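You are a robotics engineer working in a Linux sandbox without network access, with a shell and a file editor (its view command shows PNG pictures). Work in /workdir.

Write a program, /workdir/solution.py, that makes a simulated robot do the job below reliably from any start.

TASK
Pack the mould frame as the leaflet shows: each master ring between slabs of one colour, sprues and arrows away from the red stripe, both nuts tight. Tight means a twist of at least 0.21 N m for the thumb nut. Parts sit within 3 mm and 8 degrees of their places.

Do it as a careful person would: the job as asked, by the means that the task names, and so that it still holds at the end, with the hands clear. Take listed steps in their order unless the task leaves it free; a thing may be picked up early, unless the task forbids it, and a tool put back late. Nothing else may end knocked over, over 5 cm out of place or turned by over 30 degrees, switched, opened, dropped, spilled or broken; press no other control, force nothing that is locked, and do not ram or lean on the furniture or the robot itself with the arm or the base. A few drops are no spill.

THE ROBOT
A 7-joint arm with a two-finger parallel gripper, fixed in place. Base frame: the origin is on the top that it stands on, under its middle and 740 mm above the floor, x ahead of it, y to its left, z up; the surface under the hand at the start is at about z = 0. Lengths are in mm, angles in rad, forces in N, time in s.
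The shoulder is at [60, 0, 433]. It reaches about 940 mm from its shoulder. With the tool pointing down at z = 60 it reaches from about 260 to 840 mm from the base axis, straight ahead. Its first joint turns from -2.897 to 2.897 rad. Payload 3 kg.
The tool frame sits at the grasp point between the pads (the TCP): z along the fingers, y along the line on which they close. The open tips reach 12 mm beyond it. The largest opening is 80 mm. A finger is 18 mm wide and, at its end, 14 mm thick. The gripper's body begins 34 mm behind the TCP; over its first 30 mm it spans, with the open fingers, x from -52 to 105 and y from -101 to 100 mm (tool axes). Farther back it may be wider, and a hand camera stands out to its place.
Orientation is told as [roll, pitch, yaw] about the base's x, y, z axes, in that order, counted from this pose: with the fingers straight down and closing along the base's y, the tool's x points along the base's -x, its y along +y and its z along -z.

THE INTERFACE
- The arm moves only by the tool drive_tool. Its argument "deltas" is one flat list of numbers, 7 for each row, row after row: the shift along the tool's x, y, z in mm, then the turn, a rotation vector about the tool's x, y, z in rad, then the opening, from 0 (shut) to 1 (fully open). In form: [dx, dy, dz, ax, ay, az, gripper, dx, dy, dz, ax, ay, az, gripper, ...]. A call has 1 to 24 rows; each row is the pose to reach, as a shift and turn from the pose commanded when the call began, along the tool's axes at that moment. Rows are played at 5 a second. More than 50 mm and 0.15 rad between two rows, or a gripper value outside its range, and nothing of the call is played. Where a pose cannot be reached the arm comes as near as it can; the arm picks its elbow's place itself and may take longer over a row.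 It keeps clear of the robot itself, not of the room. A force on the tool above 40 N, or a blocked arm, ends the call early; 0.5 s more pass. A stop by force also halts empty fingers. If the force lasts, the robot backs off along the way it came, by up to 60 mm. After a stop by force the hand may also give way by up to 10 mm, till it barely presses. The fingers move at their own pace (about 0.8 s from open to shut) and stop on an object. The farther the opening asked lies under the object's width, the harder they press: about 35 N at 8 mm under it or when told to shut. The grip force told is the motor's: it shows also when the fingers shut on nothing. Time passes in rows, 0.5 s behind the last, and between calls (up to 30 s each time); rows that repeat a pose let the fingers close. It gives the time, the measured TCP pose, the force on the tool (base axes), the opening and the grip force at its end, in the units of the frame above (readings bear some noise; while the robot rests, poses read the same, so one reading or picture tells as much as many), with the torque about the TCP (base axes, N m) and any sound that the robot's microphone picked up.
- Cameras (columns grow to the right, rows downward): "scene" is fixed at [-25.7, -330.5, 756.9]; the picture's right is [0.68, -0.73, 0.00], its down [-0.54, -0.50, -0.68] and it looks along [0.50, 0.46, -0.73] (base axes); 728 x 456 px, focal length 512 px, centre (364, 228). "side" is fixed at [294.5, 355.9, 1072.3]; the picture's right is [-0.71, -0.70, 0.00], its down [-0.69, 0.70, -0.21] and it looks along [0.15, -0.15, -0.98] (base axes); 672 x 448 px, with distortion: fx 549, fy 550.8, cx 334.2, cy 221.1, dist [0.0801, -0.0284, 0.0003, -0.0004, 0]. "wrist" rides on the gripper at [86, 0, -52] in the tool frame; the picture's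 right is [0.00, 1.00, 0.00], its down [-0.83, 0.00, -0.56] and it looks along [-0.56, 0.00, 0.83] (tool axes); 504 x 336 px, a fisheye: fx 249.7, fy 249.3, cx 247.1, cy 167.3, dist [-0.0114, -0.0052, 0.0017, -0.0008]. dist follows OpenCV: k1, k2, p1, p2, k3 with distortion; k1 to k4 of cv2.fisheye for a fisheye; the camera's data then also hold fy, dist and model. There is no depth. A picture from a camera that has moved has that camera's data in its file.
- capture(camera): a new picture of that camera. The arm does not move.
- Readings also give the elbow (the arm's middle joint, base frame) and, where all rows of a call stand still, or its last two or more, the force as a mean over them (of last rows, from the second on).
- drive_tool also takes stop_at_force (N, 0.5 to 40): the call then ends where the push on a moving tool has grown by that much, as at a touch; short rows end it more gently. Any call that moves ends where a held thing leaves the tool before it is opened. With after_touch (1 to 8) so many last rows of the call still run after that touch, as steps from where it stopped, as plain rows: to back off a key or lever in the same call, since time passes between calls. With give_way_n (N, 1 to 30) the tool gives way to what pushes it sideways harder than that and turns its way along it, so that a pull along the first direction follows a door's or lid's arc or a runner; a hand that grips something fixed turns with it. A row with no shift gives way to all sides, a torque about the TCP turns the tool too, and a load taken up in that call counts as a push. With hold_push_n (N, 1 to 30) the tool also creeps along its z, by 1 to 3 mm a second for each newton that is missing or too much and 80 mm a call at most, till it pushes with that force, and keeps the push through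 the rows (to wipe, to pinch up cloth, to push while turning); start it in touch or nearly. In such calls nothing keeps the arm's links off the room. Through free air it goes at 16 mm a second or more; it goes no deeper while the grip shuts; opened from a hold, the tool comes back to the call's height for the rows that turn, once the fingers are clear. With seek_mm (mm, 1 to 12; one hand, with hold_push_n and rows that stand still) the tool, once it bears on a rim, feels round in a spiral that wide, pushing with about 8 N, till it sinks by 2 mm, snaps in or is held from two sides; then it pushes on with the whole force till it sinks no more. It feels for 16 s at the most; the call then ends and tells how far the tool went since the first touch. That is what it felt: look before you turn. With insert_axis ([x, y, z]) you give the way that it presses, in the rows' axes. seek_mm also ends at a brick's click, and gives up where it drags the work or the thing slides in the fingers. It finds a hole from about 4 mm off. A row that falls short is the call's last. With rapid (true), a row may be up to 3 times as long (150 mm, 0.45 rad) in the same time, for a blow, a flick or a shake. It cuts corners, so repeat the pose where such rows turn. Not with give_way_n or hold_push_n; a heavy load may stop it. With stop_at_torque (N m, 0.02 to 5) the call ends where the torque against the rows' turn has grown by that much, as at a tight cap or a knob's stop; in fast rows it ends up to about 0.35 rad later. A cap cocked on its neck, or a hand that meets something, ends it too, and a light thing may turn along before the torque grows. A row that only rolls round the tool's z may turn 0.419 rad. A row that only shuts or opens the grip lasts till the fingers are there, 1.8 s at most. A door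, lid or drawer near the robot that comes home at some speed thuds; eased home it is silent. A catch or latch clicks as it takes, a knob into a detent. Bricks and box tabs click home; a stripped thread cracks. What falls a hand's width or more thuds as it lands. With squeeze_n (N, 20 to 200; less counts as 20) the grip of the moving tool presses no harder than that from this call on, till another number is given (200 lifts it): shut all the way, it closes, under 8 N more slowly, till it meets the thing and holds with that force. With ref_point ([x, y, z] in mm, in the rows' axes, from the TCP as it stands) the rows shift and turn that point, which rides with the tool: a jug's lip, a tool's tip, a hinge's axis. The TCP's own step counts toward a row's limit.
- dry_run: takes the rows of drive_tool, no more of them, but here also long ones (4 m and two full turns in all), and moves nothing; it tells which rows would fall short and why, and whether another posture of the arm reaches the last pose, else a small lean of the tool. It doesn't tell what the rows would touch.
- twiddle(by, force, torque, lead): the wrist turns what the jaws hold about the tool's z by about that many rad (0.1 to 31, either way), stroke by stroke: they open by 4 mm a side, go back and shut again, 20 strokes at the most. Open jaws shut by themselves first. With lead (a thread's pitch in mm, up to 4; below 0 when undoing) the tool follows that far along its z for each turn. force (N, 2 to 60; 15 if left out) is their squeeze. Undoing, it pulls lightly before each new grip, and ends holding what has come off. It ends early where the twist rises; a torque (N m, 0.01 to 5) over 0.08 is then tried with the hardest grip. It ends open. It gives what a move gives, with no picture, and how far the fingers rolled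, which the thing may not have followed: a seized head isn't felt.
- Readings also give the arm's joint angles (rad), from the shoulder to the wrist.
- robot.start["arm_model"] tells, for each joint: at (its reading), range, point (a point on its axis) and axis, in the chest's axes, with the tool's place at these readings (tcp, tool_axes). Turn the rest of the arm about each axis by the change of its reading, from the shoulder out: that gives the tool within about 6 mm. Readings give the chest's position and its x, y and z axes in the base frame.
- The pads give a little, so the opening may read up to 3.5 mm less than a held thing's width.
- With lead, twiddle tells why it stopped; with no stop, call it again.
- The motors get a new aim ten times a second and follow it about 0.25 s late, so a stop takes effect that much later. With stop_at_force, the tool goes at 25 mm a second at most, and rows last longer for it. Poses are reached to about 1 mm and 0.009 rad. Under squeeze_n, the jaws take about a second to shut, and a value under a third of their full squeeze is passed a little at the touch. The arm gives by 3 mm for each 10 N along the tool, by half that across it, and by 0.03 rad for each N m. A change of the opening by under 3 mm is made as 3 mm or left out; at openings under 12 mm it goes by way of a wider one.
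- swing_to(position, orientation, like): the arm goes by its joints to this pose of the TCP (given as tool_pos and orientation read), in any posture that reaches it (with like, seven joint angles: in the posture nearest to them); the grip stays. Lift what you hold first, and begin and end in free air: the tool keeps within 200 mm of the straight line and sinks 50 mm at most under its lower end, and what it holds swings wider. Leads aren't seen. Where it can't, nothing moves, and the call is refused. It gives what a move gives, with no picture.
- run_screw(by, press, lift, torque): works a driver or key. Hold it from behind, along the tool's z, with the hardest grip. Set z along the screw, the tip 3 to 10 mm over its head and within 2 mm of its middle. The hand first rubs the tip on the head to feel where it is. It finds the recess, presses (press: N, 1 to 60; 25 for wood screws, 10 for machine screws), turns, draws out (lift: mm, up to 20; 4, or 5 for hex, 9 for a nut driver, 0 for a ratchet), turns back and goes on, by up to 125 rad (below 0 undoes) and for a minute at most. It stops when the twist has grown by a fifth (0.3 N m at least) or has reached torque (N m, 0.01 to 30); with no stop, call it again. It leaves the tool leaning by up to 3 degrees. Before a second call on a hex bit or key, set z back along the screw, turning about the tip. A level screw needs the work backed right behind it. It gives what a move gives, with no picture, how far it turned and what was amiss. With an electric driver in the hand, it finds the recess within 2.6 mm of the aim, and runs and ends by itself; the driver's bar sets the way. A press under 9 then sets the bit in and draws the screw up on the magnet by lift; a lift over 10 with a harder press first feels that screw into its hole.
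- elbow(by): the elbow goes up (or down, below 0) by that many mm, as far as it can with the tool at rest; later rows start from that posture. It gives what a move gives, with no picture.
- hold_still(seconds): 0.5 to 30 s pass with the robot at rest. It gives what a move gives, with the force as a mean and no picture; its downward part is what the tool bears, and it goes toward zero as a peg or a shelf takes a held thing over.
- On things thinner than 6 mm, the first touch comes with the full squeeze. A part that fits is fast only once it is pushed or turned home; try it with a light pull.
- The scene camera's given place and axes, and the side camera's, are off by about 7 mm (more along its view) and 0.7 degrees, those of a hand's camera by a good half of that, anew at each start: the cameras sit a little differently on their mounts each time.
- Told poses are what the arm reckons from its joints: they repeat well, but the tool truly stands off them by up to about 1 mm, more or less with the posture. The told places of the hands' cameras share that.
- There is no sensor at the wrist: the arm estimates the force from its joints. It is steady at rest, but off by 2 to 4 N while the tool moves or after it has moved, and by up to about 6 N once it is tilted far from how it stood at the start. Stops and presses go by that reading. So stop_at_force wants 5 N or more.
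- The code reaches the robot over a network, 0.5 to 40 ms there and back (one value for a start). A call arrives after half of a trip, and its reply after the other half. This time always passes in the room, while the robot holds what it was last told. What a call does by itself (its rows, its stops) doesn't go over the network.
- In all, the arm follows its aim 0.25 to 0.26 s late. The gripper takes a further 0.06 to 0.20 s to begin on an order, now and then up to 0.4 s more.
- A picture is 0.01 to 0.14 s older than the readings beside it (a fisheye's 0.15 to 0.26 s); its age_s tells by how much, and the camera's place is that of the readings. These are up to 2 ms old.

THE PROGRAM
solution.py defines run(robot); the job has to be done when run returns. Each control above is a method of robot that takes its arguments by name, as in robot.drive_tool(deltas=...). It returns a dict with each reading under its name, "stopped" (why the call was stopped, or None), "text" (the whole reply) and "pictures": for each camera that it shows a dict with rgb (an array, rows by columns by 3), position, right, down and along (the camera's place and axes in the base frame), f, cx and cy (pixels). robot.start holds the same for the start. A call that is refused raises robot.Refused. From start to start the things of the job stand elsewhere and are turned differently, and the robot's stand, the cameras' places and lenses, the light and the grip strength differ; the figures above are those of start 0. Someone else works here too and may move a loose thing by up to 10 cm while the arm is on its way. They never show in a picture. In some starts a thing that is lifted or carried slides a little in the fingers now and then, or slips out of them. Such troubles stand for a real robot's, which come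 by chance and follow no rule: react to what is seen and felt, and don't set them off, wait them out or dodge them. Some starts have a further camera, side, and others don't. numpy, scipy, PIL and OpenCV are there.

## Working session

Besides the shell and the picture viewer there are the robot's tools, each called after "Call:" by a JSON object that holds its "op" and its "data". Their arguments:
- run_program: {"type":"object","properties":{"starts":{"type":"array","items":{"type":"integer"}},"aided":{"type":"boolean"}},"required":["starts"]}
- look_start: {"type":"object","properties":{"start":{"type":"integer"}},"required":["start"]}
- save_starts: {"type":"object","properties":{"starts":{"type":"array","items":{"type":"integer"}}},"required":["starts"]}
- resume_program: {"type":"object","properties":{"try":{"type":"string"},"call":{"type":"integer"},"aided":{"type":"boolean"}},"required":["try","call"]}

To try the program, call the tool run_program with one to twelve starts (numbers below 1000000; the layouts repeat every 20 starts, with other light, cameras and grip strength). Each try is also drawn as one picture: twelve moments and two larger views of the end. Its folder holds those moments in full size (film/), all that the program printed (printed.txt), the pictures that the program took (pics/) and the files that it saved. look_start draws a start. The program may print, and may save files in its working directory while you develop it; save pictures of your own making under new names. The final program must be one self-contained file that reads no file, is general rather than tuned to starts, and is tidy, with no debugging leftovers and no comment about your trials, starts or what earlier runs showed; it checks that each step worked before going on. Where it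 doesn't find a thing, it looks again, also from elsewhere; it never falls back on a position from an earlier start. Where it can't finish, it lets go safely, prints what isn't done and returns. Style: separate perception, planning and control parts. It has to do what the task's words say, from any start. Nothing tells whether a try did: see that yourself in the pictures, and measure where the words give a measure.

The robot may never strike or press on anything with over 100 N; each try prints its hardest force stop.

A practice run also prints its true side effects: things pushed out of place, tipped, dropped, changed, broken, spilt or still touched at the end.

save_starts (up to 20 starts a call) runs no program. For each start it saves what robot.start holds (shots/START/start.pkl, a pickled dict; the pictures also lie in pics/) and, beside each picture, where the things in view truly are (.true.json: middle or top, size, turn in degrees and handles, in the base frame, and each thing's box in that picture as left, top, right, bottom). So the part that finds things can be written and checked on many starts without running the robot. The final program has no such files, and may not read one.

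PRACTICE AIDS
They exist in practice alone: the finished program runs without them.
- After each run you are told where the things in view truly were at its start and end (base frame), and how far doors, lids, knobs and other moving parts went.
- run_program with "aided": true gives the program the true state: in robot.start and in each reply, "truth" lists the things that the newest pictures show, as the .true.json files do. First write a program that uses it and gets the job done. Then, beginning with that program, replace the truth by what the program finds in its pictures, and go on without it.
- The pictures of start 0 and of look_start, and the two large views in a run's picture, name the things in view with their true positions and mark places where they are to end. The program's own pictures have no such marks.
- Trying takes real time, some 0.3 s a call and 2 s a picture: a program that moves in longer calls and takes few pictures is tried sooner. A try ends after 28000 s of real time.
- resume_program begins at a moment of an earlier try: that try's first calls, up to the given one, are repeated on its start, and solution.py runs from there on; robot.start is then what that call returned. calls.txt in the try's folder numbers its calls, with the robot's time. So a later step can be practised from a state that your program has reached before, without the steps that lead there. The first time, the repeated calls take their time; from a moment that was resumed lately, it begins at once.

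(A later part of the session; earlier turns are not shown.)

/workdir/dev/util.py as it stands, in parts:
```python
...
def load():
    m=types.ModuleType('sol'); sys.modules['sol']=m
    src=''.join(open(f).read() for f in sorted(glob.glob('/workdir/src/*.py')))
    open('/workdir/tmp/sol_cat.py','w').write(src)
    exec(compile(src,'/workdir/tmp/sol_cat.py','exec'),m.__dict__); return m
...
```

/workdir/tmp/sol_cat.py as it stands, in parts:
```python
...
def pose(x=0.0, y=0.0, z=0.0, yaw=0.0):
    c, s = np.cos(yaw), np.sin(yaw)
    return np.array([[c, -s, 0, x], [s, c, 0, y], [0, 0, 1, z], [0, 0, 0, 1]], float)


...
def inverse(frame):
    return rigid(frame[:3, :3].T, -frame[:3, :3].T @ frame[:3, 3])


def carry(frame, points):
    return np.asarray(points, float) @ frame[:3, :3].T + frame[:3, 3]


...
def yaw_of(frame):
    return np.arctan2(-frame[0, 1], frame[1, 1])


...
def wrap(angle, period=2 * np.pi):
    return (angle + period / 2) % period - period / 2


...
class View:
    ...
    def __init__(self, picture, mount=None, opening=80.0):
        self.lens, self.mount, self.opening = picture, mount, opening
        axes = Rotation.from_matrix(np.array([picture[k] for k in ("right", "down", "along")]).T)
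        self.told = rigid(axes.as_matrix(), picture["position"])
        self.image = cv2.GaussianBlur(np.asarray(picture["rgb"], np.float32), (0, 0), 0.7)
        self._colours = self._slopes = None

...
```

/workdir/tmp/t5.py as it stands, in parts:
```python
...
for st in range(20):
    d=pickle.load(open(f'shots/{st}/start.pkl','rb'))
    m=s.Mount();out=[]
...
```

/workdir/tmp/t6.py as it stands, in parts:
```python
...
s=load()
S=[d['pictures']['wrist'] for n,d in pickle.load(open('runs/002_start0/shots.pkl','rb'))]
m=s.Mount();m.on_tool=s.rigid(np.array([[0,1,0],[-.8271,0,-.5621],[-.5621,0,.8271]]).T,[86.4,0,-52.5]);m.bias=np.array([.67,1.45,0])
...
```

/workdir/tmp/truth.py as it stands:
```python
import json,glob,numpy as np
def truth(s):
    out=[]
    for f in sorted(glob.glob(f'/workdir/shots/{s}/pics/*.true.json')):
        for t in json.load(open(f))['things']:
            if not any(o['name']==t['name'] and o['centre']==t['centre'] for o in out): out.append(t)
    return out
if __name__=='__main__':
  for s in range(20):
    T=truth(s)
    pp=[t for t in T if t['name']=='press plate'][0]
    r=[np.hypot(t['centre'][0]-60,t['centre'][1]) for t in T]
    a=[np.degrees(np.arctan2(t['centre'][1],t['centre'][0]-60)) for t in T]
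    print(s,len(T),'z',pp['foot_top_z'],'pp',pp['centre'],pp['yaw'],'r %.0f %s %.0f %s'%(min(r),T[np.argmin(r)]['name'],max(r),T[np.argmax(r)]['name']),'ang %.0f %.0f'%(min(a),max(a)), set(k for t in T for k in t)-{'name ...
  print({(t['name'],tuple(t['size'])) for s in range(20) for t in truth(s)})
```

View /workdir/tmp/a.png

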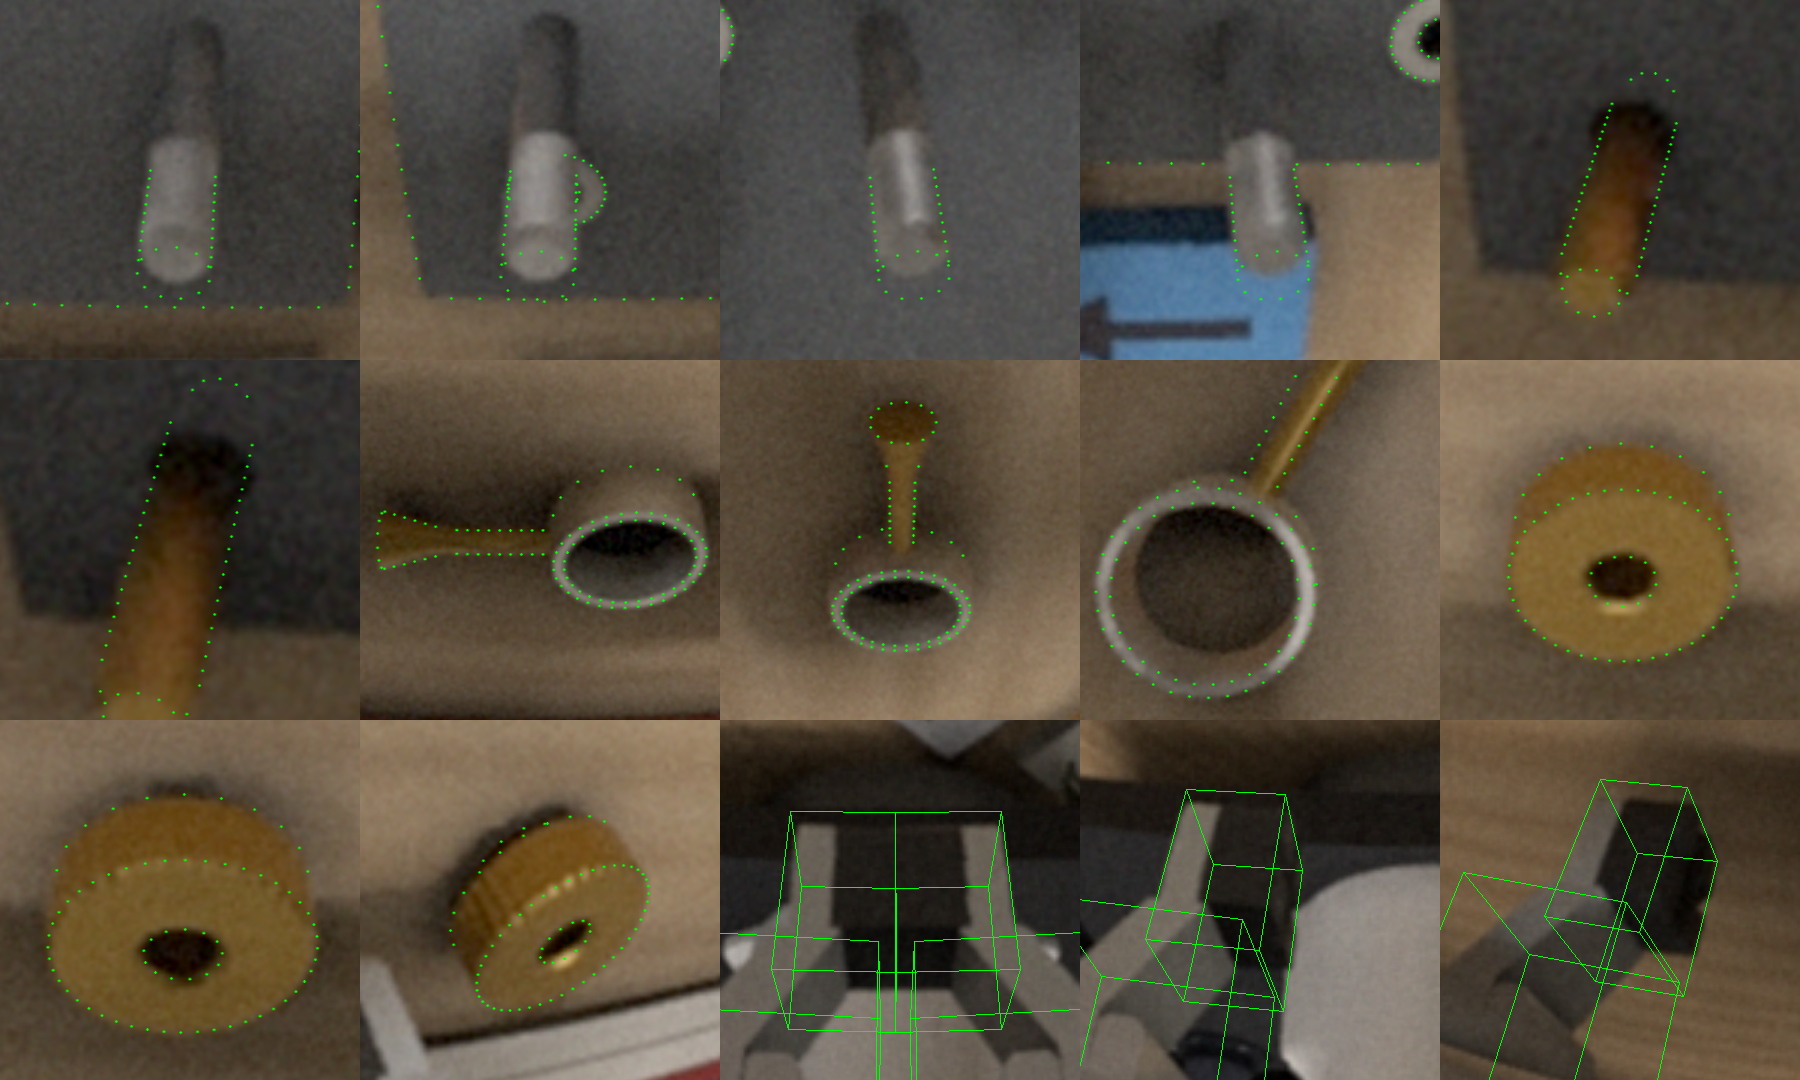

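```bash
cd /workdir; cat > tmp/t7.py <<'E'
import sys,time; sys.path.insert(0,'dev');sys.path.insert(0,'tmp')
from util import *
from truth import truth
s=load()
B={0:(497,153,-135),1:(497,153,-135),2:(534,118,-135),3:(457,-246,180),4:(534,118,-135),5:(457,-246,180),6:(497,153,-135),7:(457,-246,180),8:(246,457,-90),9:(497,153,-135),10:(534,118,-135),11:(534,118,-135),12:(534,118,-135),13:(534,118,-135),14:(534,118,-135),15:(497,153,-135),16:(457,-246,180),17:(534,118,-135),18:(497,153,-135),19:(497,153,-135)}
B={k:s.pose(v[0],v[1],0,np.radians(v[2])) for k,v in B.items()}
def ray(st,cam,u):
    c=pickle.load(open(f'shots/{st}/start.pkl','rb'))['pictures'][cam]
    K=np.array([[c['f'],0,c['cx']],[0,c.get('fy',c['f']),c['cy']],[0,0,1]])
    x=cv2.undistortPoints(np.array([[u]],float),K,c.get('dist',np.zeros(5)))[0,0]
    return c['position'],x[0]*c['right']+x[1]*c['down']+c['along']
def atz(r,z): return r[0]+r[1]*(z-r[0][2])/r[1][2]
def tri(a,b):
    t=np.linalg.lstsq(np.c_[a[1],-b[1]],b[0]-a[0],rcond=None)[0];return (a[0]+t[0]*a[1]+b[0]+t[1]*b[1])/2
if __name__=='__main__':
  L=lambda st,p:s.carry(s.inverse(B[st]),p)
  print('stand',[atz(ray(0,'side',u),100) for u in((454,341),(588,203))],[atz(ray(9,'side',u),100) for u in((471,211),(456,76),(628,200))],[atz(ray(5,'side',u),100) for u in((427,187),(535,278),(511,104))],[atz(ray(8,'side',u),100) for u in((458,178),(577,326))])
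  print(9,[L(9,atz(ray(9,'scene',u),0)) for u in((481,177),(492,324))],L(9,atz(ray(9,'side',(193,211)),0)),L(9,tri(ray(9,'scene',(581,81)),ray(9,'side',(123,120)))),L(9,tri(ray(9,'scene',(641,236)),ray(9,'side',(265,1)))))
  print(4,L(4,atz(ray(4,'side',(198,216)),0)),L(4,atz(ray(4,'side',(326,110)),0)),L(4,tri(ray(4,'scene',(618,107)),ray(4,'side',(107,116)))),L(4,tri(ray(4,'scene',(609,304)),ray(4,'side',(265,-8)))))
  for st,a,b in((0,(233,100),(435,98)),(1,(274,112),(453,152)),(5,(208,249),(325,158)),(8,(212,188),(371,85)),(11,(174,164),(345,85)),(13,(177,109),(389,37)),(16,(177,182),(357,85))): print(st,L(st,atz(ray(st,'side',a),0)),L(st,atz(ray(st,'side',b),0)))
  E={}
  for st in range(20):
    o=[]
    for t in truth(st):
        c=np.array(t['centre']);E.setdefault(t['name'],[]).append([*L(st,c)[:2],s.wrap(t['yaw']-np.degrees(s.yaw_of(B[st])),360)])
        r=np.hypot(c[0]-60,c[1]);az=np.degrees(np.arctan2(c[1],c[0]-60))
        if r>755 or r<235: o.append('%s r%.0f d%.0f'%(t['name'].replace('rubber ',''),r,s.wrap(t['yaw']-az,180)))
    print(st,o)
  for k,v in E.items(): print(k,np.min(v,0).round(),np.max(v,0).round())
E
python3 tmp/t7.py
```

```text
stand [array([146.07, 213.1 , 100.  ]), array([ 138.03, -135.7 ,  100.  ])] [array([153.27, 225.45, 100.  ]), array([ 145.57, -130.06,  100.  ]), array([-196.48,  215.41,  100.  ])] [array([ 160.06, -132.23,  100.  ]), array([161.77, 203.72, 100.  ]), array([-192.89, -131.13,  100.  ])] [array([147.36, 226.17, 100.  ]), array([-188.61,  223.49,  100.  ])]
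9 [array([-204.03,  189.77,    0.  ]), array([208.27, 189.57,   0.  ])] [-216.43  213.11    0.  ] [-207.91  342.24  261.7 ] [208.33 345.68 255.87]
4 [-208.15  212.34    0.  ] [209.49 207.24   0.  ] [-209.48  344.77  272.6 ] [199.04 358.3  264.06]
0 [-206.53  201.53    0.  ] [214.29 202.23   0.  ]
1 [-170.04  162.42    0.  ] [238.09 190.56   0.  ]
5 [-217.19  205.28    0.  ] [204.52 176.06   0.  ]
8 [-173.56  191.01    0.  ] [244.32 200.31   0.  ]
11 [-220.9   211.95    0.  ] [175.79 185.11   0.  ]
13 [-206.5   213.47    0.  ] [215.19 205.08   0.  ]
16 [-206.74  198.86    0.  ] [212.65 196.93   0.  ]
0 ['window frame r176 d40', 'orange cover r799 d-12']
1 ['window frame r211 d38', 'orange cover r825 d-13', 'blue bed r787 d46']
2 ['guide pin r756 d28', 'window frame r193 d25', 'orange cover r792 d-2']
3 ['guide pin r773 d54', 'window frame r232 d49', 'orange cover r805 d5']
4 ['guide pin r791 d37', 'window frame r176 d47', 'orange cover r810 d-9']
5 ['orange cover r823 d-4', 'blue bed r768 d30']
6 ['window frame r179 d41', 'pink cover r768 d62', 'orange cover r832 d-3']
7 ['window frame r220 d5', 'orange cover r812 d1', 'plain band pattern r212 d-70']
8 ['guide pin r806 d20', 'orange cover r816 d-19', 'blue bed r815 d-11']
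9 ['window frame r187 d24', 'orange cover r830 d30', 'blue bed r778 d31']
10 ['guide pin r802 d3', 'window frame r214 d71', 'orange cover r835 d24', 'blue bed r831 d5']
11 ['window frame r196 d64', 'orange cover r797 d41']
12 ['window frame r217 d69', 'orange cover r834 d15', 'blue bed r760 d-6']
13 ['guide pin r764 d45', 'window frame r201 d15', 'orange cover r829 d39', 'blue bed r761 d28']
14 ['guide pin r787 d42', 'window frame r198 d46', 'orange cover r836 d-20', 'blue bed r769 d-24']
15 ['guide pin r756 d12', 'window frame r178 d33', 'orange cover r826 d23', 'blue bed r775 d39']
16 ['orange cover r833 d-0', 'blue bed r771 d11']
17 ['guide pin r791 d18', 'window frame r176 d36', 'orange cover r833 d23', 'blue bed r781 d35']
18 ['window frame r197 d26', 'orange cover r826 d-6', 'blue bed r801 d-14']
19 ['window frame r204 d38', 'orange cover r786 d22', 'blue bed r797 d-15']
guide pin [-297.   79. -180.] [-157.  150.  178.]
window frame [ 131. -213.  -29.] [296.  66.  31.]
pink rubber bed [-180. -226.  -16.] [-85. -36.  36.]
pink rubber cover [-293.   -7.  -27.] [-162.  124.   39.]
master ring [-142. -171. -126.] [117. -88. -59.]
orange rubber bed [-271. -229.  -37.] [-125.  -52.   29.]
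orange rubber cover [-383.    0.  -43.] [-320.  140.   23.]
blue rubber bed [-388. -219.  -38.] [-262.   35.   30.]
blue rubber cover [-216.  -11.  -19.] [-161.   76.   23.]
press plate [-23. 115.  -5.] [ 21. 138.   5.]
thumb nut [ 132.  111. -180.] [302. 203. 179.]
wax stem [557.  73.   0.] [557.  73.   0.]
plain band pattern [444. -39.   7.] [444. -39.   7.]
```

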